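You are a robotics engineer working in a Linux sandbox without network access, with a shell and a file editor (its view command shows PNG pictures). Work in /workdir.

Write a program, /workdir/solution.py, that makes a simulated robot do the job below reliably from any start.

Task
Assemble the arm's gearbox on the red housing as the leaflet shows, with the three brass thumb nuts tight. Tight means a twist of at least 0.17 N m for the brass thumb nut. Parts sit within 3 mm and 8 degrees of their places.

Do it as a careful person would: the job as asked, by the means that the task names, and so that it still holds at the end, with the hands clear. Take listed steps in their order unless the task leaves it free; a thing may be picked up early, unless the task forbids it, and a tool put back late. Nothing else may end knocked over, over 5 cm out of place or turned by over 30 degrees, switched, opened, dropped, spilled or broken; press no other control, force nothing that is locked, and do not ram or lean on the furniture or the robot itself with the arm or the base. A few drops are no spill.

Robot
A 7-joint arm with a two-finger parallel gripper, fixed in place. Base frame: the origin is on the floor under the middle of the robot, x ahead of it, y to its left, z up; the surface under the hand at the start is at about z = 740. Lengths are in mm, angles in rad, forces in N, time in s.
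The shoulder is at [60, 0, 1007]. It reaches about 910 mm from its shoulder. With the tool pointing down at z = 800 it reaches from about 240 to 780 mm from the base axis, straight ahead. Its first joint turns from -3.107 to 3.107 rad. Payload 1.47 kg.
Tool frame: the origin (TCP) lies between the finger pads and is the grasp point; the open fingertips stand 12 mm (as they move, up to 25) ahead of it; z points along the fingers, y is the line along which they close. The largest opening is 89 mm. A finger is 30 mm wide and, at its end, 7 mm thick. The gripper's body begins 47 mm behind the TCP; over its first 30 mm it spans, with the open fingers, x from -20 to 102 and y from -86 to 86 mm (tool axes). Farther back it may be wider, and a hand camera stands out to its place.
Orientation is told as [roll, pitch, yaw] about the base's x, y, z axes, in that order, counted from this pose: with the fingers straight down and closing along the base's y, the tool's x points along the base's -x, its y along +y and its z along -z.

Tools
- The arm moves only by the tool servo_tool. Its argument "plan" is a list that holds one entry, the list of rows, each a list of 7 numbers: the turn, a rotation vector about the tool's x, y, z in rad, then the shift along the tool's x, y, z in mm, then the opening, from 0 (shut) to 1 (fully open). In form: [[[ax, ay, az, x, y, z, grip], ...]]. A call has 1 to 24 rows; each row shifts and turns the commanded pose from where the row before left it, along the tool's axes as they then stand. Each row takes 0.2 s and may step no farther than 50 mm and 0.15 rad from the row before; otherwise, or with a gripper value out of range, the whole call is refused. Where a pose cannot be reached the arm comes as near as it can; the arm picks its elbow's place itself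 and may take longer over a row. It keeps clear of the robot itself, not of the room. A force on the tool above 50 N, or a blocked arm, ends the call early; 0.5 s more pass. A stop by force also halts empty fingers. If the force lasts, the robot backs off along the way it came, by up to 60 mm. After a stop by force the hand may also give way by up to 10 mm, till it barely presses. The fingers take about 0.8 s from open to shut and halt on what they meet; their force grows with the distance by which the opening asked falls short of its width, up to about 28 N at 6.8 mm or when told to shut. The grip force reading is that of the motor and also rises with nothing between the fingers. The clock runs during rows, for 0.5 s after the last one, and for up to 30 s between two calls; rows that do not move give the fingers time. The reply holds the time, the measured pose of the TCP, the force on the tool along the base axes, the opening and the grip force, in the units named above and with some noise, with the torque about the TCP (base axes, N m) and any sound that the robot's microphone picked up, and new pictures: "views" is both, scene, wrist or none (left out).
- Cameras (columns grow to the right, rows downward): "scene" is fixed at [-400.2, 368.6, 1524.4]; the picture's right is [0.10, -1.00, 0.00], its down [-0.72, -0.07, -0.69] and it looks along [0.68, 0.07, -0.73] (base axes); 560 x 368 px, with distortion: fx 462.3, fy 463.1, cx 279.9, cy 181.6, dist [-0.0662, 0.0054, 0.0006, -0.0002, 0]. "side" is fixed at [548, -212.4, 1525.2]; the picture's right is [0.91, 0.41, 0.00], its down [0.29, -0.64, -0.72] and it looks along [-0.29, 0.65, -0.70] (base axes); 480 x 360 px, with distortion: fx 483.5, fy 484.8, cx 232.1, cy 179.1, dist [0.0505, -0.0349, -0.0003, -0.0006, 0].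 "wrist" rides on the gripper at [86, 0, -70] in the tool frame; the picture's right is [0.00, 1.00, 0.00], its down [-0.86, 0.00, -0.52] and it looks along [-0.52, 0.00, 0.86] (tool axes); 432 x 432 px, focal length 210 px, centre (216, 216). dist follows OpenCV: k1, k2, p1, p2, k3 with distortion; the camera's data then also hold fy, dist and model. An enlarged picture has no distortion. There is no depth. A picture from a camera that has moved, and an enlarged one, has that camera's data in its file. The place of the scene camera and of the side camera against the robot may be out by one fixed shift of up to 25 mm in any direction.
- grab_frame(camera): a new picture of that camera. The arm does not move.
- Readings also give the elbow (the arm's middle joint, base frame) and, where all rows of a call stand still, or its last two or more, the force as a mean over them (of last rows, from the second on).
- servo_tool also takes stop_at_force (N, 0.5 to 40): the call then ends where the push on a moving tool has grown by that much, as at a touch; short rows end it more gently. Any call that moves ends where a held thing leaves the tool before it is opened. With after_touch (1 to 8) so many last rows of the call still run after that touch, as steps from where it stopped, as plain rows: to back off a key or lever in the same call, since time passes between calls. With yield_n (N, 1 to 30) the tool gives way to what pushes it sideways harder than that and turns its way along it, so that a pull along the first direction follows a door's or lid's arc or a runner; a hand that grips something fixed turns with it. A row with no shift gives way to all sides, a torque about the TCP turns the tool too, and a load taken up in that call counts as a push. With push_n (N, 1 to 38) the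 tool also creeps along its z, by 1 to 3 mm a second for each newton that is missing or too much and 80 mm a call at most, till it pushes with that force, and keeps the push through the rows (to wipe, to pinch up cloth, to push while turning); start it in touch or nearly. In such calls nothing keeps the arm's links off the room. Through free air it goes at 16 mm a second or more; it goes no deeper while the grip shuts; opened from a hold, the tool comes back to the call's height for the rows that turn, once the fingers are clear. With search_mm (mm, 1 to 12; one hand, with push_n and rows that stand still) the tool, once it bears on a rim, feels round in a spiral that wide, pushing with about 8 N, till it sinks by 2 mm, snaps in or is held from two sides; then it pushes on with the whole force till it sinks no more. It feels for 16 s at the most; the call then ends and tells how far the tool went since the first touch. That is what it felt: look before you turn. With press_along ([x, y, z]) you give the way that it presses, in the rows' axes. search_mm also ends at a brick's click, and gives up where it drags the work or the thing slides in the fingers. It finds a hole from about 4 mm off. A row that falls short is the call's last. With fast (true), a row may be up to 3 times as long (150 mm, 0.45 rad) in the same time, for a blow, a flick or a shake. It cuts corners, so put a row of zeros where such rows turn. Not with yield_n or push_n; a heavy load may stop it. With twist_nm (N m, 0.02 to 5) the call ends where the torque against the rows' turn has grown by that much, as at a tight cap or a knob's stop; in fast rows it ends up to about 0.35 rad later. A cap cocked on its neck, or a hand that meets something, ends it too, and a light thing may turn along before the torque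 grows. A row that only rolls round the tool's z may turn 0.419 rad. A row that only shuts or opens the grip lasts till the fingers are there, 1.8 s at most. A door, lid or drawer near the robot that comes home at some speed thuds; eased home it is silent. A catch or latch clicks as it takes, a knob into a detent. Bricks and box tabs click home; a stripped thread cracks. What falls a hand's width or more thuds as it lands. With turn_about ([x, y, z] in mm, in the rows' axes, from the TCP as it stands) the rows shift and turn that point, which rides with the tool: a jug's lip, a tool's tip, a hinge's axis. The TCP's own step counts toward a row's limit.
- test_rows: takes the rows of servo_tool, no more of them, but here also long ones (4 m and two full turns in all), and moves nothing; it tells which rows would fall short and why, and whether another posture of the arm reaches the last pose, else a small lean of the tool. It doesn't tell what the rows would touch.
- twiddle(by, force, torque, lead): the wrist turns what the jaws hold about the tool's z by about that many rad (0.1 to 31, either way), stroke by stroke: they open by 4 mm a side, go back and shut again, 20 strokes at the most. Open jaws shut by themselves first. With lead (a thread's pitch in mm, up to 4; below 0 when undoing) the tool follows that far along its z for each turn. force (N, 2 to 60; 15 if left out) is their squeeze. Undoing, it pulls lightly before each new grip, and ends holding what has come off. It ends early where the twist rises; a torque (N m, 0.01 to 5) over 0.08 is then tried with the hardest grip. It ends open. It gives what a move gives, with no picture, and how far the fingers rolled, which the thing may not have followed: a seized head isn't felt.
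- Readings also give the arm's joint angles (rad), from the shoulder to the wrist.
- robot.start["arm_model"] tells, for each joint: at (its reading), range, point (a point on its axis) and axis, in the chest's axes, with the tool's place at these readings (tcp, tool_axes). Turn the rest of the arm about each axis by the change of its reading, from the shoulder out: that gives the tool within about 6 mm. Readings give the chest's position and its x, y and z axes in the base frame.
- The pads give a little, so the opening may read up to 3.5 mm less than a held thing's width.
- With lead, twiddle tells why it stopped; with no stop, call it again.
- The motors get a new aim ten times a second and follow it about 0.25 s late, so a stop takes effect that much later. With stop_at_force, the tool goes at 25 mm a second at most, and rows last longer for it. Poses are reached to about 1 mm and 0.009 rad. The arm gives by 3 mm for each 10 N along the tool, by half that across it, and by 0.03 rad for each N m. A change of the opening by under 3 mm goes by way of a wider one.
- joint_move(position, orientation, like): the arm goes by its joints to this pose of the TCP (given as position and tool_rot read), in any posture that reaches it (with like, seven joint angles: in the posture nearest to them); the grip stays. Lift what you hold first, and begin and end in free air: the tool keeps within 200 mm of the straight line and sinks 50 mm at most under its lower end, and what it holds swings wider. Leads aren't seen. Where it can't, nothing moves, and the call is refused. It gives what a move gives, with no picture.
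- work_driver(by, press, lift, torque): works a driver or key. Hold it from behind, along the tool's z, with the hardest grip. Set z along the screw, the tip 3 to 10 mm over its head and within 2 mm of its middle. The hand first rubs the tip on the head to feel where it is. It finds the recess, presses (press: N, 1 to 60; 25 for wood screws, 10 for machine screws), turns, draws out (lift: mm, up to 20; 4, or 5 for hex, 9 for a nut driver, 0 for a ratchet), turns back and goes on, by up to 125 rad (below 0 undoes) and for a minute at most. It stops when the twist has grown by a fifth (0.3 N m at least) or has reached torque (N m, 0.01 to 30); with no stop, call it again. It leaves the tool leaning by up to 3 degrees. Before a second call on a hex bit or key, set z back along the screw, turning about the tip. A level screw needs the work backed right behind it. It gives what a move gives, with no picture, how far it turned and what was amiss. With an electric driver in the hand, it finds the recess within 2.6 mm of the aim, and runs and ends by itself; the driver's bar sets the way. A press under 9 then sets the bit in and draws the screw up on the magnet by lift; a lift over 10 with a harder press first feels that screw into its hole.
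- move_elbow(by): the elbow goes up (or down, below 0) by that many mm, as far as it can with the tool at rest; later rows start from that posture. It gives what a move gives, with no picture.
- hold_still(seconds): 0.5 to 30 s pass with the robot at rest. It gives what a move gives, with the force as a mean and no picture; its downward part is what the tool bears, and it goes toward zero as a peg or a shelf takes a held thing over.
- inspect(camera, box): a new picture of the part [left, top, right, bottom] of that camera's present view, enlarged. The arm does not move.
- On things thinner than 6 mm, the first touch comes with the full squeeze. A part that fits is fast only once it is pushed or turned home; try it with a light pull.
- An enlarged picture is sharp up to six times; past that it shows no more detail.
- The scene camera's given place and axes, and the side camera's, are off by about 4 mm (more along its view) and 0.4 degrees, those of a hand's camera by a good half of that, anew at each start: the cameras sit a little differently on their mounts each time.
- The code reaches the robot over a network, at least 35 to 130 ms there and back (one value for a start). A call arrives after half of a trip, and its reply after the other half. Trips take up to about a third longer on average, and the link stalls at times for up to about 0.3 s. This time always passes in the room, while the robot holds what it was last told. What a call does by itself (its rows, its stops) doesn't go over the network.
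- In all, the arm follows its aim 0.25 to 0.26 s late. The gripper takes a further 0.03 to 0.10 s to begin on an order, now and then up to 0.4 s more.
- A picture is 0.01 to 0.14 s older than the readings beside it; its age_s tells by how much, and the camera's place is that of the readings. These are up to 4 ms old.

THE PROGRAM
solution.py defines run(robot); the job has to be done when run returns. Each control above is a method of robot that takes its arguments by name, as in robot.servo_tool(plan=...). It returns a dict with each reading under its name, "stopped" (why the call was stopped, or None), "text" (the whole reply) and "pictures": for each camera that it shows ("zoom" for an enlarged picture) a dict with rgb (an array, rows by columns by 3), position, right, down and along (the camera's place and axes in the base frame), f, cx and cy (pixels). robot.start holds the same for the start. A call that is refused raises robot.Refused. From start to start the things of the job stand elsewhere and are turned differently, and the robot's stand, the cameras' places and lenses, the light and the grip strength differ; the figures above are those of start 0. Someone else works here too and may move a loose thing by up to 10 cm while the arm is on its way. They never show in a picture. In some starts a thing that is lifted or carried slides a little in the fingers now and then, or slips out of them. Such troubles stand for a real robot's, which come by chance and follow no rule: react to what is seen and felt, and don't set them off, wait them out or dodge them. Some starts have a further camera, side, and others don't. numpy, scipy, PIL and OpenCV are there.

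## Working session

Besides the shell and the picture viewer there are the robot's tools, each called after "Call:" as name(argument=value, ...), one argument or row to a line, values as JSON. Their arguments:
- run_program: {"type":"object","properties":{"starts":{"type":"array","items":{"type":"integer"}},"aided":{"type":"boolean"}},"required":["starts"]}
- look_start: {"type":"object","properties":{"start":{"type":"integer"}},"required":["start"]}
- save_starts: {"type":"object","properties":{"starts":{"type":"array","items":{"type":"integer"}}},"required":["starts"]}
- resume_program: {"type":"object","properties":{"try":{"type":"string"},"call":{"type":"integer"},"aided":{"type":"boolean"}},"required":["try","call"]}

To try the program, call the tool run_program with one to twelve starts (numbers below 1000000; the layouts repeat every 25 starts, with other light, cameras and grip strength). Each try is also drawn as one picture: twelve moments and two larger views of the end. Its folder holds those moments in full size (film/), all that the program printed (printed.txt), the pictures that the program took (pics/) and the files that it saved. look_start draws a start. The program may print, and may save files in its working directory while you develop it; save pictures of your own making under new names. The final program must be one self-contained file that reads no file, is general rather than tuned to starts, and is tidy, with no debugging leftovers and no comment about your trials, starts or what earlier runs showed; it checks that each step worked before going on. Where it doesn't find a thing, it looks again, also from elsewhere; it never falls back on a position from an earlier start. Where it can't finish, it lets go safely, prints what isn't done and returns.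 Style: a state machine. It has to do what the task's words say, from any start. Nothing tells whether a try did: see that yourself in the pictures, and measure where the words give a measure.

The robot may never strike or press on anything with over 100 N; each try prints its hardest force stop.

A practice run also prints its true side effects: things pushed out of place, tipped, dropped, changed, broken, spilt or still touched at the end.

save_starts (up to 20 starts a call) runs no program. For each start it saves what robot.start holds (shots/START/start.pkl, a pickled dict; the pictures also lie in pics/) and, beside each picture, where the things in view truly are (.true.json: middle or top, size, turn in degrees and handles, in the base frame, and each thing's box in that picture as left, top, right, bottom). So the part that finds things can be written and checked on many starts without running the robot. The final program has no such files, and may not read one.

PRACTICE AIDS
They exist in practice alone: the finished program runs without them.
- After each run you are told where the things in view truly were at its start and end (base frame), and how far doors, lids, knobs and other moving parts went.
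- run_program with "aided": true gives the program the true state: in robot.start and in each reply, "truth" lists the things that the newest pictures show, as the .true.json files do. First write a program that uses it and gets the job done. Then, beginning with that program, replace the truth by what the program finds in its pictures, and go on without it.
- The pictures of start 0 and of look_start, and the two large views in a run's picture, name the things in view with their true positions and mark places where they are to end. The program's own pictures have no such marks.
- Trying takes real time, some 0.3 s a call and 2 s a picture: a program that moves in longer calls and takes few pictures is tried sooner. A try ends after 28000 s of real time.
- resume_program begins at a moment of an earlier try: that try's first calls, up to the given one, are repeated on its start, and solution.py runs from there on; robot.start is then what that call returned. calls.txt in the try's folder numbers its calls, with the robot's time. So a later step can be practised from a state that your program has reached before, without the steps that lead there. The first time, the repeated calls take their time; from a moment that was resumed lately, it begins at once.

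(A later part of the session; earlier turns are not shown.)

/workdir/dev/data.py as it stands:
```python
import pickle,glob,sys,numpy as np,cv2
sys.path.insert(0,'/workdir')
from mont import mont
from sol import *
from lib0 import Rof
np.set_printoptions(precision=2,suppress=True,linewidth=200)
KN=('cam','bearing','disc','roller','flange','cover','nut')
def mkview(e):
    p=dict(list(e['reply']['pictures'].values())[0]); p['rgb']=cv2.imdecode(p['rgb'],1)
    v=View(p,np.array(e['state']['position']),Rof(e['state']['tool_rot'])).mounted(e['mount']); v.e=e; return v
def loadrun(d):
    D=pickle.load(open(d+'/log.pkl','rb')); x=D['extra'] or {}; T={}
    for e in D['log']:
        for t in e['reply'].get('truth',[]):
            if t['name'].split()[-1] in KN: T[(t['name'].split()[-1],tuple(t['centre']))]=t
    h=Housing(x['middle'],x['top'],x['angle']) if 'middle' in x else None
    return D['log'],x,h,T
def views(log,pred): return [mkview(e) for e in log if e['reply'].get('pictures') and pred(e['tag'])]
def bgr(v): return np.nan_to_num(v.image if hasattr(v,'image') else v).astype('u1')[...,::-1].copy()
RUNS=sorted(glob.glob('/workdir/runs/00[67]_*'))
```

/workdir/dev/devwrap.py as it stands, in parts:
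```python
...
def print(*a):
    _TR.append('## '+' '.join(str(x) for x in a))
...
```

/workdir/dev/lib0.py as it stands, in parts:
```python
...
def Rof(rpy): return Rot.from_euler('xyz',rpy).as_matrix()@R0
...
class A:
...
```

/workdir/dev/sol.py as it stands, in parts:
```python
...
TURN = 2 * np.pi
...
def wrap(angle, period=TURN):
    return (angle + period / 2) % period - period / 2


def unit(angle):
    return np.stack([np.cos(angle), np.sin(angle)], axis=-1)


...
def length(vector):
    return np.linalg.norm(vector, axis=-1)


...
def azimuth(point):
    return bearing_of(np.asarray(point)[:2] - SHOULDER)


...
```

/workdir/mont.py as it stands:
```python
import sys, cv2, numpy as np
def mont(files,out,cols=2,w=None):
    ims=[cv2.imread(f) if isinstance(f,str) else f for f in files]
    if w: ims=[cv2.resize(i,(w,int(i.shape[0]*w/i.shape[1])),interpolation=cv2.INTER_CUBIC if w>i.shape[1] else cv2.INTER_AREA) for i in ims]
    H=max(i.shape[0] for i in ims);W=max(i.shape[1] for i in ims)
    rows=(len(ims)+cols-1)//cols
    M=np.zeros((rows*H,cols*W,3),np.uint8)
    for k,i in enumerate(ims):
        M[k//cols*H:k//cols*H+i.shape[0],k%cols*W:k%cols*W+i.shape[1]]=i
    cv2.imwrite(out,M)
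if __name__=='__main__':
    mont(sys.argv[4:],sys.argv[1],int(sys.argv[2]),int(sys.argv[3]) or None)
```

```bash
cd /workdir/dev; cat > an19.py <<'E'
from data import *
import collections
R=[];S=collections.defaultdict(list);FL=[]
for d in sorted(glob.glob('/workdir/runs/02[04]_start*')+glob.glob('/workdir/runs/019_start*')):
    log,x,h,T=loadrun(d); FL.append(np.degrees(wrap(x['flat']-h.angle)))
    # true command by integrating rows
    p=A=None; seq=[]
    for e in log:
        r=e['reply']
        if 'position' not in r: continue
        if e['name']=='servo_tool' and p is not None and not r['stopped'] and 'push_n' not in e['args']:
            for row in e['args']['plan'][0]: p=p+A@row[3:6]; A=A@Rotation.from_rotvec(row[:3]).as_matrix()
            err=np.array(r['position'])-p; a=azimuth(p)
            if e['tag'].startswith('carry'): R.append([err[:2]@unit(a),err[:2]@unit(a+TURN/4),err[2],len(seq)])
            seq.append(err)
        else: p=np.array(r['position'],float); A=Rof(r['tool_rot']); seq=[]
    for i,e in enumerate(log):
        if e['tag'].startswith('check_hold') and e['name']=='inspect':
            k=e['tag'].split()[1]; P=np.array(e['state']['position'])[:2]; a=azimuth(P)
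            seats={'roller':h.pins,'nut':h.studs,'flange':[h.middle],'cover':[h.middle]}.get(k,[h.middle+3*unit(x['flat'])])
            s=min(seats,key=lambda s:length(s-P)); srch=any('search_mm' in f['args'] for f in log[i:i+4])
            S[k].append([(P-s)@unit(a),(P-s)@unit(a+TURN/4),srch])
print('flat',np.sort(FL).round(1))
for k,v in S.items():
    v=np.array(v); print(k,len(v),'mean',v.mean(0),'sd',v.std(0)[:2],'max',np.abs(v).max(0)[:2])
E
OMP_NUM_THREADS=1 python3 an19.py; grep -h -A1 "## above" ../runs/020_*/trace.txt | head -0; for d in ../runs/020_* ../runs/019_* ../runs/017_* ../runs/016_*; do grep -m1 "## above" $d/trace.txt | awk '{printf "%s ", $(NF-1)}'; done
```

```text
flat [-1.6 -1.2 -1.1 -1.1 -0.9 -0.7 -0.7 -0.6 -0.6 -0.6 -0.5 -0.4 -0.4 -0.3 -0.3 -0.3 -0.2 -0.1 -0.1 -0.   0.3  0.4]
cam 20 mean [-0.27  0.06  0.1 ] sd [0.66 0.73] max [1.96 1.93]
bearing 19 mean [0.09 0.07 0.05] sd [0.9  0.57] max [1.92 1.64]
disc 19 mean [-0.18  0.34  0.05] sd [0.77 0.85] max [1.72 2.42]
roller 110 mean [ 0.1  -0.03  0.29] sd [0.82 0.76] max [2.55 2.89]
flange 18 mean [0.09 0.34 0.06] sd [0.91 0.62] max [2.23 1.66]
cover 13 mean [-0.73  0.19  0.08] sd [1.05 0.92] max [3.27 2.35]
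nut 30 mean [-0.02 -0.19  0.03] sd [1.02 0.8 ] max [2.27 2.5 ]
-0.9 10.4 8.1 -0.8 -1.5 -1.2 12.4 -3.8 0.2 -0.8 -1.1 8.5 -0.2 0.2 -1.0 -0.4 -7.5 -1.1 -3.0 -1.7 2.2 -1.5 -2.9 -1.0 -0.4 
```

```bash
cd /workdir; ls; ls dev; cmp solution.py dev/good023.py && echo same; wc -l solution.py
```

```text
dev
mont.py
pics
runs
shots
solution.py
start0
tmp.png
an1.py
an10.py
an11.py
an12.py
an13.py
an14.py
an15.py
an16.py
an17.py
an18.py
an19.py
an2.py
an3.py
an4.py
an5.py
an6.py
an7.py
an8.py
an9.py
bak020
build.py
cal_cam.npy
cal_mix.npy
cal_tool.npy
d1.py
d2.py
d3.py
d3x.py
d4.py
d5.py
d5x.py
d6.py
d6x.py
data.py
dbase.py
devwrap.py
e1.py
e2.py
e3.py
e4.py
e5.py
e6.py
e7.py
edit21.py
edit22.py
edit23.py
endv.py
ev.py
ev2.py
fe.py
good023.py
kin.py
last.py
layouts.pkl
lib0.py
lint.py
mkstate.py
rawv.py
s1_core.py
s2_vision.py
s2b_old.txt
s2b_parts.py
s2c_fallen.py
s3_old.txt
s3_plan.py
s4_job.py
s4_old.txt
sd.py
slips.py
smoke.py
sol.py
sub.py
t1.py
t10.py
t11.py
t2.py
t3.py
t4.py
t5.py
t6.py
t7.py
t8.py
t9.py
tr.sh
v1.py
v10.py
v11.py
v12.py
v13.py
v14.py
v15.py
v2.py
v3.py
v4.py
v5.py
v6.py
v7.py
v8.py
v9.py
vis0.py
same
1842 solution.py
```

```bash
cd /workdir/dev; cat s4_job.py
```

```text
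# ---------------------------------------------------------------- the job

@dataclass(eq=False)
class Step:
    """A part to be fitted, and the height of its underside over the red plate in the end."""
    kind: Kind
    number: int
    seat: float


STEPS = (Step(CAM, 0, 0.0), Step(BEARING, 0, 0.0), Step(DISC, 0, 0.0), *(Step(ROLLER, k, 0.0) for k in range(7)),
         Step(FLANGE, 0, 2.0), Step(COVER, 0, POST_TOP), *(Step(NUT, k, POST_TOP + 5) for k in range(3)))
MAT_SPOTS = ((-100, -290), (100, -290), (100, -100), (100, 100), (100, 290), (-100, 290), (-100, 100), (-100, -100))
FRINGE_SPOTS = ((-100, -480), (100, -480), (290, -400), (290, -200), (290, 200), (290, 400), (100, 480), (-100, 480))
LOW_LOOKOUT, HIGH_LOOKOUT, CARRY_HEIGHT = 290.0, 420.0, 26.0   # over the table
THREAD_START, THREAD_PITCH = 34.0, 1.0   # a nut's height as it first bears on its stud, and its way in a turn
SNUG_TORQUE, FIRM_TORQUES = 0.2, (0.25, 0.3, 0.3, 0.23)
STATES_PER_STEP = 80


class Job:
    """The state machine. Each state is a method that returns the next state."""

    def __init__(self, robot):
        self.arm = Arm(robot)
        self.home = self.arm.pose
        self.mount = np.zeros(6)
        self.housing = self.leaflet = None
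        self.outward = self.flat = 0.0   # the directions across the mat and of the shaft's flat
        self.todo = list(STEPS)
        self.loose = []      # the parts that are known to lie about
        self.fitted = []     # the parts in their seats
        self.part = None     # the part being worked on, where it was last
        self.held = None     # that part in the tool's axes, while it is in the fingers
        self.rest_lean = 0.0
        self.goal = None     # the pose that brings the held part to its seat
        self.lookouts, self.leads, self.examined, self.doubts = [], [], [], []   # of a search for a lost part
        self.begin_step()

    def begin_step(self):
        self.visits = 0
        self.failures = []   # the states that met a setback
        self.grasps = []     # the poses in which the hand went for a part
        self.regripped = self.twisted = False

    def run(self):
        state = self.find_housing
        try:
            while state:
                state = self.advance(state)
        except GiveUp as reason:
            self.let_go()
            print(f"Not done, as {reason}: " + ", ".join(step.kind.name for step in self.todo))

    def advance(self, state):
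        self.visits += state not in (self.search, self.examine)
        if self.visits > STATES_PER_STEP:
            raise GiveUp("a step failed again and again")
        try:
            return state()
        except (Setback, self.arm.robot.Refused, ValueError) as trouble:
            print(f"{self.part.kind.name if self.part else 'start'}: {trouble}")
            self.failures.append(state)
            return self.recover

    # ---- helpers

    @property
    def step(self):
        return self.todo[0]

    @property
    def others(self):
        return [part for part in self.loose if part is not self.part] + self.fitted

    @property
    def room(self):
        return Room(self.housing, self.leaflet, self.others)

    @property
    def floor(self):
        """The level at which the empty hand passes over everything."""
        return self.housing.top + 85

    def on_mat(self, out, aside):
        """The place on the table that lies so far beyond the housing and to its left."""
        return at_height(self.housing.middle, self.housing.table) + about_z(self.outward) @ [out, aside, 0]

    def stands(self, part):
        """Whether a part stands upright on the table."""
        return part.tilt < 0.15 and part.place[2] < self.housing.table + 3

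    def missing(self, kind):
        """Whether fewer parts of a kind are known to lie about than are still to be fitted."""
        return sum(part.kind is kind for part in self.loose) < sum(step.kind is kind for step in self.todo)

    def seat_of(self, step):
        """The part of this step as it is to sit."""
        housing, kind = self.housing, step.kind
        place, turn = housing.middle, 0.0
        if kind is CAM:
            place, turn = housing.middle + ECCENTRICITY * unit(self.flat), self.flat
        elif kind in (BEARING, DISC):
            place = self.fitted[0].place[:2]
            turn = housing.angle - wrap(bearing_of(place - housing.middle) - housing.angle) / 6 + TURN / 12
        elif kind is ROLLER:
            place = housing.pins[step.number]
        elif kind is FLANGE:
            turn = self.fitted[2].turn
        elif kind is COVER:
            turn = housing.angle + STUD_ANGLES[0]
        else:
            place = housing.studs[step.number]
        return Part(kind, at_height(place, housing.top + step.seat), turn)

    def in_world(self, held):
        place, axes = self.arm.place, self.arm.axes
        return Part(held.kind, place + axes @ held.place, held.turn + bearing_of(axes[:, 0]), 0.0, axes @ held.axis)

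    def load(self):
        """Points all over the held part, in the tool's axes."""
        return (self.in_world(self.held).hull() - self.arm.place) @ self.arm.axes

    def height(self):
        """Of the held part's underside over the red plate."""
        return self.in_world(self.held).place[2] - self.housing.top

    def travel(self, goal):
        """Takes the empty hand to a pose, by a way that passes over the gearbox and round the leaflet."""
        arm = self.arm
        way_down = way_up(goal, self.floor)[::-1] + [goal]
        way = way_up(arm.pose, self.floor)
        hand = hand_points(round(arm.width), round(arm.width))
        arm.move(*way, *way_round([arm.pose, *way][-1], way_down[0], self.leaflet, hand))
        arm.tidy_elbow()
        if way_down[1:]:
            arm.move(*way_down[1:])

    def convey(self, goal):
        """Carries the held part to a pose, slowly and no higher than it has to go."""
        arm, load = self.arm, self.load()
        cruise = self.housing.table + CARRY_HEIGHT - min((load @ pose.axes[2]).min() for pose in (arm.pose, goal))
        load = np.concatenate([load, hand_points(arm.width, arm.width)])
        arm.move(*self.room.route(arm.pose, goal, load, cruise), step=25)

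    def snap(self, target=None, half=None):
        """A picture of the hand camera: all of it, or enlarged round a target."""
        arm = self.arm
        if target is None:
            picture = arm.call("grab_frame", camera="wrist")["pictures"]["wrist"]
        else:
            eye, axes = camera_pose(arm.place, arm.axes, self.mount)
            corners = (target + ring(half, 0.0, 16)[0] - eye) @ axes
            pixels = CAMERA_SIZE / 2 + CAMERA_FOCAL * corners[:, :2] / np.maximum(corners[:, 2:], 1.0)
            side = int(np.clip(np.ptp(pixels, axis=0).max(), 72, CAMERA_SIZE))
            left, top = np.clip((pixels.min(axis=0) + pixels.max(axis=0) - side) / 2, 0, CAMERA_SIZE - side)
            box = [int(left), int(top), int(left) + side, int(top) + side]
            picture = arm.call("inspect", camera="wrist", box=box)["pictures"]["zoom"]
        return View(picture, arm.place, arm.axes).mounted(self.mount)

    def look_down(self, kind, place):
        """A close picture of a place from nearly straight above."""
        eye = at_height(place[:2], max(self.housing.table + 232, place[2] + 170))
        heading = azimuth(place)
        away = place[:2] - self.housing.middle
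        if PLATE_RADIUS < length(away) < 95 + kind.radius:
            eye[:2] += 25 * away / length(away)
        eye[:2] += max(0.0, kind.radius - 35) * unit(heading)
        poses = camera_at(eye, heading), overhead_pose(place, 240)
        self.travel(next(filter(self.is_free, poses), overhead_pose(place, HIGH_LOOKOUT)))
        return self.snap(place + kind.face[2] * UP, kind.radius + 14)

    def overhead_lookout(self, place):
        """A place on the table, and the pose from which to look for things round it."""
        spot = at_height(place[:2], self.housing.table)
        pose = overhead_pose(spot, LOW_LOOKOUT)
        return spot, pose if self.is_free(pose) else overhead_pose(spot, HIGH_LOOKOUT)

    def mat_lookouts(self):
        return [self.overhead_lookout(self.on_mat(*spot)) for spot in MAT_SPOTS]

    def fringe_lookouts(self):
        """Lookouts for the table round the mat, from above whatever else stands there."""
        spots = [self.on_mat(*spot) for spot in FRINGE_SPOTS]
        return [(spot, overhead_pose(spot, HIGH_LOOKOUT)) for spot in spots if length(spot[:2] - SHOULDER) < 1020]

    def slanting_lookouts(self):
        """Lookouts all round the housing that also show the table under the red plate."""
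        housing, lookouts = self.housing, []
        for heading in azimuth(housing.middle) + np.array([-2.6, -1.55, -0.5, 0.5, 1.55, 2.6]):
            poses = [camera_at(at_height(housing.middle + out * unit(heading), housing.table + 225), heading)
                     for out in (210, 180, 150, 120)]
            spot = at_height(housing.middle + 100 * unit(heading), housing.table)
            lookouts += [(spot, pose) for pose in poses if self.is_free(pose)][:1]
        return lookouts

    def is_free(self, pose):
        """Whether the open hand can come to a pose above the gearbox."""
        hand = pose.place + hand_points(0, FULL_OPENING) @ pose.axes.T
        return pose.reach_margin() > 0 and self.leaflet.gap(hand).min() > 15

    def look_wide(self, spot, pose):
        self.travel(pose)
        return self.snap(spot, 150)

    def parts_in(self, view, spot):
        """The parts that stand round a spot, leaving out those pictured on the leaflet."""
        return [part for part in loose_parts(view, spot, 170, self.housing)
                if not self.leaflet.hides(view.eye, part.top)]

    def look_round(self, kind, place):
        """Close pictures of a place from up to four sides."""
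        housing, poses = self.housing, []
        for turn, out in product(np.arange(-2.8, 2.9, 0.4), (-80, 0, 45, 90, 140, 190)):
            heading = azimuth(place) + turn
            eye = at_height(place[:2] + out * unit(heading), housing.top + 185)
            pose = camera_at(eye, heading, 0.45 * (out < 0))
            if self.is_free(pose):
                poses.append((eye, pose))
        for margin in (-3, 3, min(kind.radius, 14)) * bool(place[2] < housing.top):
            clear = [(eye, pose) for eye, pose in poses if not housing.hides(eye, place, margin)]
            poses = clear if len(clear) > 2 or margin < 0 else poses
        chosen = sorted(poses, key=lambda pair: length(pair[0] - place) + abs(pair[1].heading - azimuth(place)))[:1]
        for _ in range(3 * len(chosen)):
            chosen.append(max(poses, key=lambda pair: min(length(pair[0] - eye) for eye, _ in chosen)
                              - 2 * length(pair[0] - place) - 8 * abs(pair[1].heading - azimuth(place))))
        views = []
        for pose in sorted((pose for _, pose in chosen), key=lambda pose: pose.heading) or [overhead_pose(place, 240)]:
            try:
                self.travel(pose)
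                views.append(self.snap(place, 1.2 * kind.radius + 25))
            except Setback:
                self.arm.resync()
        return views or [self.snap()]

    def clear_of_fingers(self, view):
        """A test for the points that the fingers do not hide from the hand camera."""
        width = self.arm.width

        def shown(points):
            shares = np.linspace(0, 0.6, 25)[:, None, None]
            x, y, z = np.moveaxis((points + shares * (view.eye - points) - view.tool_place) @ view.tool_axes, -1, 0)
            return ~((np.abs(x) < 17) & (z < 26) & (np.abs(np.abs(y) - width / 2 - 8) < 9)).any(axis=0)
        return shown

    # ---- states: finding things

    def find_housing(self):
        arm = self.arm
        views = [View(picture) for picture in arm.robot.start["pictures"].values()]
        guesses = sorted((spot_plate(view, SHOULDER + [200, 0], 750) for view in views), key=lambda g: -g[1])
        places = [place for place, score in guesses if score > 0.2]
        places += [SHOULDER + 520 * unit(angle) for angle in (0.5, 0.0, 1.0, -0.5, 1.5, -1.0, -1.5)]
        for place in places:
            for _ in range(2):
                arm.move(overhead_pose(at_height(place, TABLE_GUESS), 400))
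                view = self.snap()
                seen, score = spot_plate(view, place, 400)
                if score < 0.4:
                    break
                if score > 0.7 and length(seen - place) < 80:
                    self.housing = Housing(seen, TABLE_GUESS + PLATE_HEIGHT)
                    self.outward = mat_direction(view, self.housing)
                    return self.measure_housing
                place = seen
        raise GiveUp("the red housing was not found")

    def measure_housing(self):
        arm, middle = self.arm, at_height(self.housing.middle, self.housing.top)
        views = []
        for turn, lean, back, height in ((0.0, 0.3, 0, 190), (1.0, 0.0, 70, 170), (2.0, -0.15, 70, 170),
                                         (0.7, 0.0, 10, 250), (-0.8, 0.3, -20, 180), (-2.0, 0.0, 50, 165),
                                         (-1.0, 0.0, 0, 165)):
            heading = azimuth(middle) + turn
            pose = camera_at(middle + at_height(back * unit(heading), height), heading, lean)
            if pose.reach_margin() > 0:
                arm.move(pose)
                views.append(self.snap(middle, 85))
        self.housing, self.mount = calibrate(views, self.housing)
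        shaft = at_height(self.housing.middle, self.housing.top + SHAFT_TOP)
        self.flat = shaft_flat(self.snap(shaft, 10), self.housing)
        return self.measure_leaflet

    def measure_leaflet(self):
        """Finds the leaflet, which the hand has to keep clear of."""
        fits = []
        for aside in (0, -120, 120):
            self.arm.move(*way_across(self.arm.pose, overhead_pose(self.on_mat(130, aside), HIGH_LOOKOUT)))
            fits.append(find_leaflet(self.snap(), self.housing, self.outward))
            if fits[-1].quality > 0.4:
                break
        self.leaflet = max(fits, key=lambda fit: fit.quality)
        return self.survey

    def survey(self):
        """Lists the parts on the mat, and those on the table round it if any is missing."""
        seen = []
        for lookouts in (self.mat_lookouts(), self.fringe_lookouts()):
            seen += [part for spot, pose in lookouts for part in self.parts_in(self.look_wide(spot, pose), spot)]
            self.loose = sift(seen)
            if not any(map(self.missing, KINDS)):
                break
        return self.choose

    def choose(self):
        """Takes up the next step with a fallen part if there is one, else with the nearest."""
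        if not self.todo:
            return self.park
        seat = self.seat_of(self.step)
        parts = [part for part in self.loose if part.kind is seat.kind]
        if not parts:
< truncated lines 314-317 >
...ity, 0.7)))
        return self.locate if self.stands(self.part) else self.begin_search

    def locate(self):
        guess = self.part
        self.arm.set_opening(guess.kind.waist + 16)
        part = find_part(self.look_down(guess.kind, guess.place), guess.kind, guess.place, 8)
        if part is None:
            raise Setback("it is not where it was")
        self.loose[self.loose.index(guess)] = self.part = part
        return self.grip

    # ---- states: fitting a part

    def reach_for(self, grasp):
        """Brings the open fingers down round the part, unless the last picture on the way shows that it has moved."""
        arm, part = self.arm, self.part
        if abs(arm.width - grasp.opening) > 3:
            arm.set_opening(grasp.opening)
        tips = grasp.pose.place[2] - pad_drop(grasp.width, grasp.pose.lean)
        self.travel(grasp.raised(max(30, part.hull()[:, 2].max() + 20 - tips)))
        if self.stands(part):
            view = self.snap(part.top, part.kind.radius + 14)
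            seen = measure_part(view, part, self.clear_of_fingers(view), 0.1)
            moved = seen.quality < 0.4 or length(seen.place - part.place) > 1.5
            if moved and not self.housing.hides(view.eye, part.top):
                return False
        if arm.feel(grasp.pose, 8) and length(arm.place - grasp.pose.place) > 2.5:
            arm.move(grasp.raised(30), step=15)
            raise Setback("the fingers met something on the way down")
        return True

    def grip(self):
        arm, part, kind, room = self.arm, self.part, self.part.kind, self.room
        grasp = self.stands(part) and plan_grasp(part, room) or plan_fetch(part, room, self.grasps)
        if grasp is None:
            return self.make_room
        self.grasps.append(grasp.pose)
        if not self.reach_for(grasp):
            return self.locate
        arm.shut()
        narrowest = grasp.width if self.stands(part) else min(kind.waist, kind.height)
        if not narrowest - 4 < arm.width < grasp.width + (2.5 if kind.reversible or self.stands(part) else 7):
            arm.set_opening(grasp.opening)
            arm.move(grasp.raised(30), step=15)
            raise Setback("the fingers did not close on it")
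        self.loose.remove(part)
        axes = arm.axes
        place = (part.place - arm.place) @ axes - [0, (part.centre - arm.place) @ axes[:, 1], 0]
        self.held = Part(kind, place, part.turn - bearing_of(axes[:, 0]), 0.0, np.array(part.axis) @ axes)
        self.rest_lean = grasp.rest_lean or 0.0
        away = at_height(part.centre[:2] - self.housing.middle, 0.0)
        overhang = PLATE_RADIUS + kind.radius + 9 - length(away)
        if overhang > 0 and part.place[2] < self.housing.top - 25:
            arm.move(arm.pose.shifted(4 * UP), grasp.raised(CARRY_HEIGHT).shifted(overhang * normalised(away)), step=15)
        else:
            arm.move(grasp.raised(CARRY_HEIGHT), step=15)
        return self.carry if grasp.rest_lean is None and kind is self.step.kind else self.set_down

    def make_room(self):
        """Turns to the nearest neighbour of a part that the hand cannot get at."""
        gaps = {other: length(other.place - self.part.centre) - other.kind.radius - self.part.kind.radius
                for other in self.loose if other is not self.part and self.stands(other)}
        if min(gaps.values(), default=np.inf) > 70:
            raise GiveUp(f"the hand cannot get at the {self.part.kind.name}")
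        self.part = min(gaps, key=gaps.get)
        return self.locate

    def set_down(self):
        """Sets the held part on a free place of the mat, turned toward upright."""
        arm, held = self.arm, self.held
        turned = abs(self.rest_lean - arm.pose.lean) > 0.1
        start = arm.pose._replace(lean=np.median([0.0, arm.pose.lean, self.rest_lean]))
        start = start if within_reach(start) else arm.pose
        goal = plan_rest(held, self.load(), start, self.rest_lean, self.room, self.outward)
        if goal is None:
            raise GiveUp("the mat has no free place")
        above = goal.shifted((15 + turned * min(held.kind.radius, 40)) * UP)
        self.convey(above._replace(lean=start.lean))
        if start.lean != above.lean:
            arm.move(above)
        arm.feel(goal.shifted(-3 * UP), 4, step=2)
        self.part = self.in_world(held)
        arm.set_opening(arm.width + 14)
        arm.move(arm.pose.shifted(-25 * arm.axes[:, 2]), step=15)
        if turned or not self.stands(self.part):
            return self.begin_search
        self.part = Part(held.kind, at_height(self.part.place[:2], self.housing.table), self.part.turn, 1.0)
        self.loose.append(self.part)
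        return self.choose

    def carry(self):
        arm, held, seat = self.arm, self.held, self.seat_of(self.step)
        ahead, now = azimuth(seat.place), arm.pose.heading
        turns = HEADINGS
        if held.kind.period:
            turns = wrap(seat.turn - held.turn - ahead + np.arange(0, TURN - 0.1, held.kind.period))
        poses = [Pose(seat.place - tool_axes(ahead + turn) @ held.place, ahead + turn) for turn in turns]
        room, hand = self.room, hand_points(held.kind.waist, held.kind.waist + 8)
        room.columns = room.columns[room.columns[:, 3] > seat.place[2] + held.kind.tips]
        self.goal = max(poses, key=lambda pose: min(room.clearance(pose, hand), 5)
                        - 0.3 * abs(pose.heading - ahead) - 0.2 * abs(pose.heading - now))
        self.convey(self.goal.at(self.room.headroom(self.goal, self.load())))
        return self.check_hold

    def check_hold(self):
        """Makes up for a turn of the part in the fingers, and grips it anew if it has slid."""
        arm, kind, guess = self.arm, self.held.kind, self.in_world(self.held)
        view = self.snap(guess.top, kind.radius + 10)
        seen = measure_part(view, guess, self.clear_of_fingers(view), 0.3)
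        turn = seen.turn - guess.turn
        if (seen.quality < 0.4 or length(seen.place - guess.place) > 1.8) and not self.regripped:
            self.regripped = True
            raise Setback("it has slid in the fingers")
        if kind.marks and seen.quality > 0.55 and abs(turn) > (0.07 if kind is CAM else 0.012):
            self.held.turn += turn
            heading = self.goal.heading - turn
            self.goal = Pose(self.seat_of(self.step).place - tool_axes(heading) @ self.held.place, heading)
            arm.move(self.goal.at(arm.pose.place[2]))
        return self.insert

    def insert(self):
        """Lowers the part into its seat, and feels for the seat if it lands on a rim."""
        arm, step = self.arm, self.step
        depth = 2 + (THREAD_START if step.kind is NUT else step.seat)
        arm.feel(self.goal.shifted(-3 * UP), 10, step=3)
        for _ in range(2):
            if self.height() > depth:
                arm.press(15, search_mm=4)
        if self.height() > depth:
            raise Setback("it does not go in")
        self.part = self.seat_of(step)
        return self.tighten if step.kind is NUT else self.release

    def tighten(self):
        """Runs the nut down till the twist rises, then gives it a few firm strokes."""
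        arm = self.arm

        def twist(by, torque):
            reply = arm.call("twiddle", by=by, force=20, torque=torque, lead=THREAD_PITCH)
            return "torque asked for" in (reply["stopped"] or "")

        arm.holding = 0.0
        snug = any(twist(31, SNUG_TORQUE) for _ in range(5))
        self.twisted = snug and sum(twist(3, torque) for torque in FIRM_TORQUES) > 0
        arm.resync()
        arm.grip = arm.width / FULL_OPENING
        return self.release

    def release(self):
        self.arm.set_opening(self.part.kind.waist + 8)
        self.arm.move(self.arm.pose._replace(lean=0.0).at(self.floor + 5), step=20)
        return self.check_height

    def check_height(self):
        """Seen at a slant, a part that sits too high seems to stand beside its seat."""
        seat = self.seat_of(self.step)
        view = self.snap(seat.top, seat.kind.radius + 14)
        seen = find_part(view, seat.kind, seat.place, 8, self.clear_of_fingers(view))
        if seen is None or length(seen.place - seat.place) > (2.4 if seat.kind in (DISC, COVER) else 1.7):
            raise Setback("it does not seem to be in its seat")
        if seat.kind is NUT and not self.twisted:
            raise Setback("it is not tight yet")
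        return self.check_turn

    def check_turn(self):
        seat = self.seat_of(self.step)
        kind = seat.kind
        if kind.marks:
            seen = measure_part(self.look_down(kind, seat.place), seat)
            turn = wrap(seen.turn - seat.turn, kind.period)
            if seen.quality > 0.5:
                seat = self.part = seen
            if seen.quality > 0.5 and abs(turn) > {CAM: 0.3, DISC: 0.07}.get(kind, 0.11):
                print(f"{kind.name}: it sits turned")
                self.loose.append(seen)
                return self.grip
        self.fitted.append(seat)
        self.todo.pop(0)
        self.begin_step()
        return self.choose

    def park(self):
        self.arm.move(*way_up(self.arm.pose, self.floor + 100), self.home)

    # ---- states: getting over a setback

    def recover(self):
        arm = self.arm
        arm.call("hold_still", seconds=1.0)
        arm.resync()
        if not self.todo:
            return None
        if self.part is None:
            return self.find_housing
        if self.failures[-1] in (self.search, self.examine):
            return self.examine
        if arm.grip == 0:
            self.part = self.in_world(self.held)
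        if arm.grip == 0 and arm.width > 5:
            arm.holding = arm.width
            return self.put_down if self.failures[-2:] == [self.set_down] * 2 else self.set_down
        return self.begin_search

    def put_down(self):
        """Lowers the held part where it is, till it bears on something, and lets go."""
        arm = self.arm
        arm.feel(arm.pose.at(self.housing.table + 15), 4)
        arm.set_opening(arm.width + 14)
        return self.begin_search

    def begin_search(self):
        """Lists where to look: where the part was last, round the housing, and then everywhere."""
        arm, last = self.arm, self.part.centre[:2]
        self.loose = [part for part in self.loose if part is not self.part]
        missing = self.missing(self.part.kind)
        lookouts = (self.mat_lookouts() + self.fringe_lookouts()) * missing
        lookouts += self.slanting_lookouts() * bool(missing or length(last - self.housing.middle) < 160)
        self.lookouts = [self.overhead_lookout(last)] + sorted(lookouts, key=lambda pair: length(pair[0][:2] - last))
        self.examined, self.doubts = [], []
        if arm.pose.place[2] < self.floor - 2:
            arm.move(*way_up(arm.pose, self.floor))
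        arm.set_opening(FULL_OPENING)
        return self.search

    def search(self):
        """Takes the next picture, and notes the places in it where the part may be."""
        kind, housing, known = self.part.kind, self.housing, self.others
        if not self.lookouts:
            return self.weigh_doubts if self.missing(kind) else self.choose
        spot, pose = self.lookouts.pop(0)
        view = self.look_wide(spot, pose)
        new = [part for part in sift(self.parts_in(view, spot))
               if all(length(part.place - other.place) > 6 for other in known)]
        self.loose += [part for part in new if part.kind is not kind and part.quality > 0.55
                       and any(step.kind is part.kind for step in self.todo)]
        strays = [place for merit, place in stray_places(view, kind, spot, 170, housing, self.others)
                  if merit > 0.25 and not self.leaflet.hides(view.eye, place)]
        self.leads = [part.centre for part in new if part.kind is kind] + strays[:3]
        if length(spot[:2] - housing.middle) < PLATE_RADIUS + 10 and self.part.place[2] > housing.top - 5:
            self.leads.append(at_height(spot[:2], housing.top + 15 + kind.height / 2))
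        return self.examine

    def examine(self):
        """Looks closely at the next lead, and sees how the part lies if it is there."""
        kind = self.part.kind
        self.leads = [lead for lead in self.leads if all(length(lead - old) > 12 for old in self.examined)]
        if not self.leads:
            return self.search
        lead = self.leads.pop(0)
        self.examined.append(lead)
        part = fit_body(self.look_round(kind, lead), kind, lead, self.housing, self.others)
        if part.quality < sure_fit(kind):
            self.doubts.append(part)
            return self.examine
        self.part = part
        return self.take_up

    def weigh_doubts(self):
        """With no clear sighting anywhere, turns to the best of the doubtful ones."""
        kind = self.part.kind
        for part in sorted(self.doubts, key=lambda part: -part.quality):
            attempts = sum(length(pose.place - part.centre) < kind.radius + 35 for pose in self.grasps)
            if part.quality > 0.65 * sure_fit(kind) and attempts < 3 and plan_fetch(part, self.room, self.grasps):
                self.part = part
                return self.take_up
        raise GiveUp(f"the {kind.name} was not found")

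    def take_up(self):
        """Goes on with a part that has been found again, which may have fallen into a seat."""
        part, kind = self.part, self.part.kind
        for step in self.todo:
            if step.kind is kind is self.step.kind and part.tilt < 0.12:
                off = part.place - self.seat_of(step).place
                if length(off[:2]) < 2.5 and off[2] < (9 if kind is NUT else 2):
                    self.todo.insert(0, self.todo.pop(self.todo.index(step)))
                    loose_nut = kind is NUT and not (self.twisted and off[2] < 2)
                    return self.take_hold_of_nut if loose_nut else self.check_turn
        if self.stands(part):
            self.part = Part(kind, at_height(part.centre[:2], self.housing.table), 0.0, 1.0)
        self.loose.append(self.part)
        return self.locate if self.stands(part) else self.grip

    def take_hold_of_nut(self):
        """Brings the fingers round a nut that sits on its stud."""
        self.part = Part(NUT, at_height(self.seat_of(self.step).place[:2], self.part.place[2]))
        grasp = plan_grasp(self.part, self.room)
        if grasp is None:
            raise GiveUp("the hand cannot get at the nut")
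        self.reach_for(grasp)
        return self.tighten

    def let_go(self):
        """Puts down what is held and lifts the hand clear."""
        arm = self.arm
        try:
            if arm.holding:
                self.put_down()
            if self.housing:
                arm.move(*way_up(arm.pose, self.floor + 40), step=20)
        except (Setback, arm.robot.Refused):
            arm.set_opening(arm.width + 14)


def run(robot):
    Job(robot).run()
```

```bash
cd /workdir/dev; sed -n 308,320p s4_job.py; cat s1_core.py
```

```text
        """Takes up the next step with a fallen part if there is one, else with the nearest."""
        if not self.todo:
            return self.park
        seat = self.seat_of(self.step)
        parts = [part for part in self.loose if part.kind is seat.kind]
        if not parts:
            self.part = seat
            return self.begin_search
        self.part = min(parts, key=lambda part: (self.stands(part), length(part.place - seat.place)
                                                 - 200 * min(part.quality, 0.7)))
        return self.locate if self.stands(self.part) else self.begin_search

    def locate(self):
"""Assembles the joint gearbox on the red housing, in the leaflet's order.

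The hand camera is calibrated on the housing and the table is surveyed. Each part is then
measured from close by, gripped, checked in the hand, eased into place under a force guard
and checked again in a picture. Lengths are in mm, angles in rad, forces in N.
"""
from collections import namedtuple
from copy import copy
from dataclasses import dataclass, replace
from functools import cache
from itertools import product

import cv2
import numpy as np
from scipy.ndimage import gaussian_filter1d
from scipy.optimize import least_squares
from scipy.spatial.transform import Rotation

TURN = 2 * np.pi
UP = np.array([0.0, 0.0, 1.0])

# The robot.
SHOULDER, SHOULDER_HEIGHT = np.array([60.0, 0.0]), 1007.0
FULL_OPENING = 89.0
ROLL_RANGE, SHORTEST_STRETCH, LONGEST_STRETCH = 2.9, 150.0, 641.0
CAMERA_PLACE = np.array([85.6, 0.0, -70.5])
CAMERA_AXES = Rotation.from_matrix([[0, -0.8561, -0.5168], [1, 0, 0], [0, -0.5168, 0.8561]]).as_matrix()
CAMERA_FOCAL, CAMERA_SIZE = 210.1, 432

# The housing. Heights count from the top of its red plate.
TABLE_GUESS, PLATE_HEIGHT, PLATE_RADIUS, PLATE_THICKNESS = 740.0, 58.0, 70.0, 8.0
FOOT_HALF_SIDE, FOOT_HEIGHT, MOTOR_RADIUS = 55.0, 6.0, 38.0
PIN_CIRCLE, PIN_TOP, SHAFT_TOP = 46.0, 22.0, 24.0
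STUD_CIRCLE, POST_TOP, STUD_TOP = 61.0, 23.0, 40.0
PIN_ANGLES = np.arange(7) * TURN / 7
STUD_ANGLES = np.radians([90.0, 210.0, 330.0])
ECCENTRICITY = 3.0

# The leaflet stands behind the housing, on a card that leans back.
LEAFLET_HALF_WIDTH, LEAFLET_HEIGHT, LEAFLET_SLOPE = 210.0, 265.0, 0.364


class Setback(Exception):
    """A step did not go as planned; the job looks again and tries anew."""


class GiveUp(Exception):
    """The job cannot be finished."""


def wrap(angle, period=TURN):
    return (angle + period / 2) % period - period / 2


def unit(angle):
    return np.stack([np.cos(angle), np.sin(angle)], axis=-1)


def bearing_of(vector):
    return np.arctan2(vector[..., 1], vector[..., 0])


def length(vector):
    return np.linalg.norm(vector, axis=-1)


def normalised(vector):
    return vector / (length(vector)[..., None] + 1e-9)


def at_height(xy, z):
    xy = np.asarray(xy, float)
    return np.concatenate([xy, np.broadcast_to(z, xy.shape[:-1])[..., None]], axis=-1)


def about_z(angle):
    c, s = np.cos(angle), np.sin(angle)
    return np.array([[c, -s, 0], [s, c, 0], [0, 0, 1.0]])


def azimuth(point):
    return bearing_of(np.asarray(point)[:2] - SHOULDER)


def tool_axes(heading, lean=0.0):
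    """Tool axes with the camera side toward `heading`; `lean` points the fingers that way too."""
    c, s = np.cos(lean), np.sin(lean)
    return about_z(heading) @ np.array([[c, 0, s], [0, -1.0, 0], [s, 0, -c]])


def fingertip(opening):
    """How far the fingertips stand ahead of the TCP."""
    return float(np.interp(opening, [0, 27, 44, 65, 89], [25.0, 25.0, 23.7, 19.8, 12.0]))


class Pose(namedtuple("Pose", "place heading lean", defaults=[0.0])):
    """A pose of the TCP. The heading is not wrapped: it counts on as the wrist rolls."""

    @property
    def axes(self):
        return tool_axes(self.heading, self.lean)

    def shifted(self, step):
        return self._replace(place=self.place + step)

    def at(self, z):
        return self._replace(place=at_height(self.place[:2], z))

    def toward(self, goal, share):
        return Pose(*(here + share * (there - here) for here, there in zip(self, goal)))

    def drawn_in(self, distance):
        return self.shifted(at_height(-distance * unit(azimuth(self.place)), 0.0))

    @property
    def stretch(self):
        """The distance from the shoulder to the wrist."""
        along = self.axes[:, 2]
        flange = self.place - 247 * along - at_height(SHOULDER, SHOULDER_HEIGHT)
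        return np.hypot(flange @ along, length(np.cross(flange, along)) - 76)

    def reach_margin(self):
        """How much farther out or in the arm could go; negative where it cannot come."""
        if abs(self.heading - azimuth(self.place)) > ROLL_RANGE:
            return -1000.0
        return min(LONGEST_STRETCH - self.stretch, self.stretch - SHORTEST_STRETCH)


class Arm:
    """Moves the tool through absolute poses and keeps track of the commanded one."""

    def __init__(self, robot):
        self.robot = robot
        self.reading = robot.start
        self.grip = min(1.0, self.width / FULL_OPENING)
        self.holding = 0.0   # the opening that the held part gives
        self.resync()

    @property
    def place(self):
        return np.array(self.reading["position"], float)

    @property
    def axes(self):
        return Rotation.from_euler("xyz", self.reading["tool_rot"]).as_matrix() @ np.diag([-1.0, 1, -1])

    @property
    def width(self):
        return self.reading["grip_width"]

    @property
    def force(self):
        return np.array(self.reading["wrist_force"], float)

    @property
    def pose(self):
        """The commanded pose."""
        x = self.aim_axes[:, 0]
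        joints = self.reading["joint angles"]
        rough = azimuth(self.aim_place) - joints[6]
        return Pose(self.aim_place.copy(), rough + wrap(bearing_of(x) - rough), np.arcsin(x[2]))

    def resync(self, share=1.0):
        """Draws the believed command toward the measured pose."""
        if share == 1.0:
            self.aim_place, self.aim_axes = self.place, self.axes
            return
        self.aim_place = self.aim_place + share * (self.place - self.aim_place)
        error = Rotation.from_matrix(self.aim_axes.T @ self.axes).as_rotvec()
        self.aim_axes = self.aim_axes @ Rotation.from_rotvec(share * error).as_matrix()

    def call(self, tool, **arguments):
        reply = getattr(self.robot, tool)(**arguments)
        if "position" in reply:
            self.reading = reply
        return reply

    def _rows(self, poses, step):
        """Rows that lead through the poses, easing in and out on each leg."""
        rows, here = [], self.pose
        for goal in poses:
            span = max(length(goal.place - here.place) / step,
                       np.hypot(goal.heading - here.heading, goal.lean - here.lean) / 0.13)
            count = max(1, int(np.ceil(span)))
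            shares = np.ones(1) if span < 0.3 else np.r_[0.5, np.ones(count), 0.5]
            for share in np.cumsum(shares) / shares.sum():
                pose = here.toward(goal, share)
                turn = Rotation.from_matrix(self.aim_axes.T @ pose.axes).as_rotvec()
                turn *= min(1.0, 0.149 / max(length(turn), 1e-9))
                rows.append([*turn, *(self.aim_axes.T @ (pose.place - self.aim_place)), self.grip])
                self.aim_place = pose.place
                self.aim_axes = self.aim_axes @ Rotation.from_rotvec(turn).as_matrix()
            here = goal
        return rows

    def _still(self, count):
        return [[0, 0, 0, 0, 0, 0, self.grip]] * count

    def _send(self, rows, **options):
        """Sends the rows and returns why they were stopped, or None."""
        for first in range(0, len(rows), 24):
            plan = [[[float(value) for value in row] for row in rows[first:first + 24]]]
            stopped = self.call("servo_tool", plan=plan, **options)["stopped"]
            if self.holding and ("left the tool" in (stopped or "") or self.width < self.holding - 3.5):
                self.holding = 0.0
                raise Setback("it slipped out of the fingers")
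            if stopped:
                return stopped
        return None

    def move(self, *poses, step=45.0):
        """Goes through the poses in free air."""
        for way, tolerance in ((poses, 3), (poses[-1:], 6)):
            stopped = self._send(self._rows(way, step) + self._still(1))
            missed = length(self.place - self.aim_place)
            if stopped or missed > 15:
                break
            self.resync(0.25 if missed < 3 else 1.0)
            if missed < tolerance:
                return
        raise Setback(stopped or f"the hand ended {missed:.0f} mm from its aim")

    def feel(self, goal, force, step=4.0):
        """Goes toward a pose until something pushes back; tells whether something did."""
        start = self.aim_place
        stopped = self._send(self._rows([goal], step), stop_at_force=force)
        if stopped:
            way = (goal.place - start) / max(length(goal.place - start), 1e-9)
            self.aim_place = start + way * ((self.place - start) @ way)
        return bool(stopped)

    def press(self, force, rows=5, **options):
        """Pushes along the fingers with a steady force."""
        self._send(self._still(rows), push_n=force, **options)
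        self.resync()

    def set_opening(self, width):
        self.grip, self.holding = float(np.clip(width / FULL_OPENING, 0, 1)), 0.0
        self._send(self._still(1))

    def shut(self):
        self.set_opening(0)
        self.holding = self.width

    def tidy_elbow(self):
        """Brings the elbow back over the arm's plane where it has wandered off."""
        joints = list(self.reading["joint angles"])
        if abs(joints[2]) < 0.6:
            return
        pose = self.pose
        like = [azimuth(pose.place), joints[1], 0.0, joints[3], 0.0, joints[5],
                azimuth(pose.place) - pose.heading]
        try:
            self.call("joint_move", position=self.reading["position"],
                      orientation=self.reading["tool_rot"], like=[float(q) for q in like])
        except self.robot.Refused:
            return
        self.resync()
```

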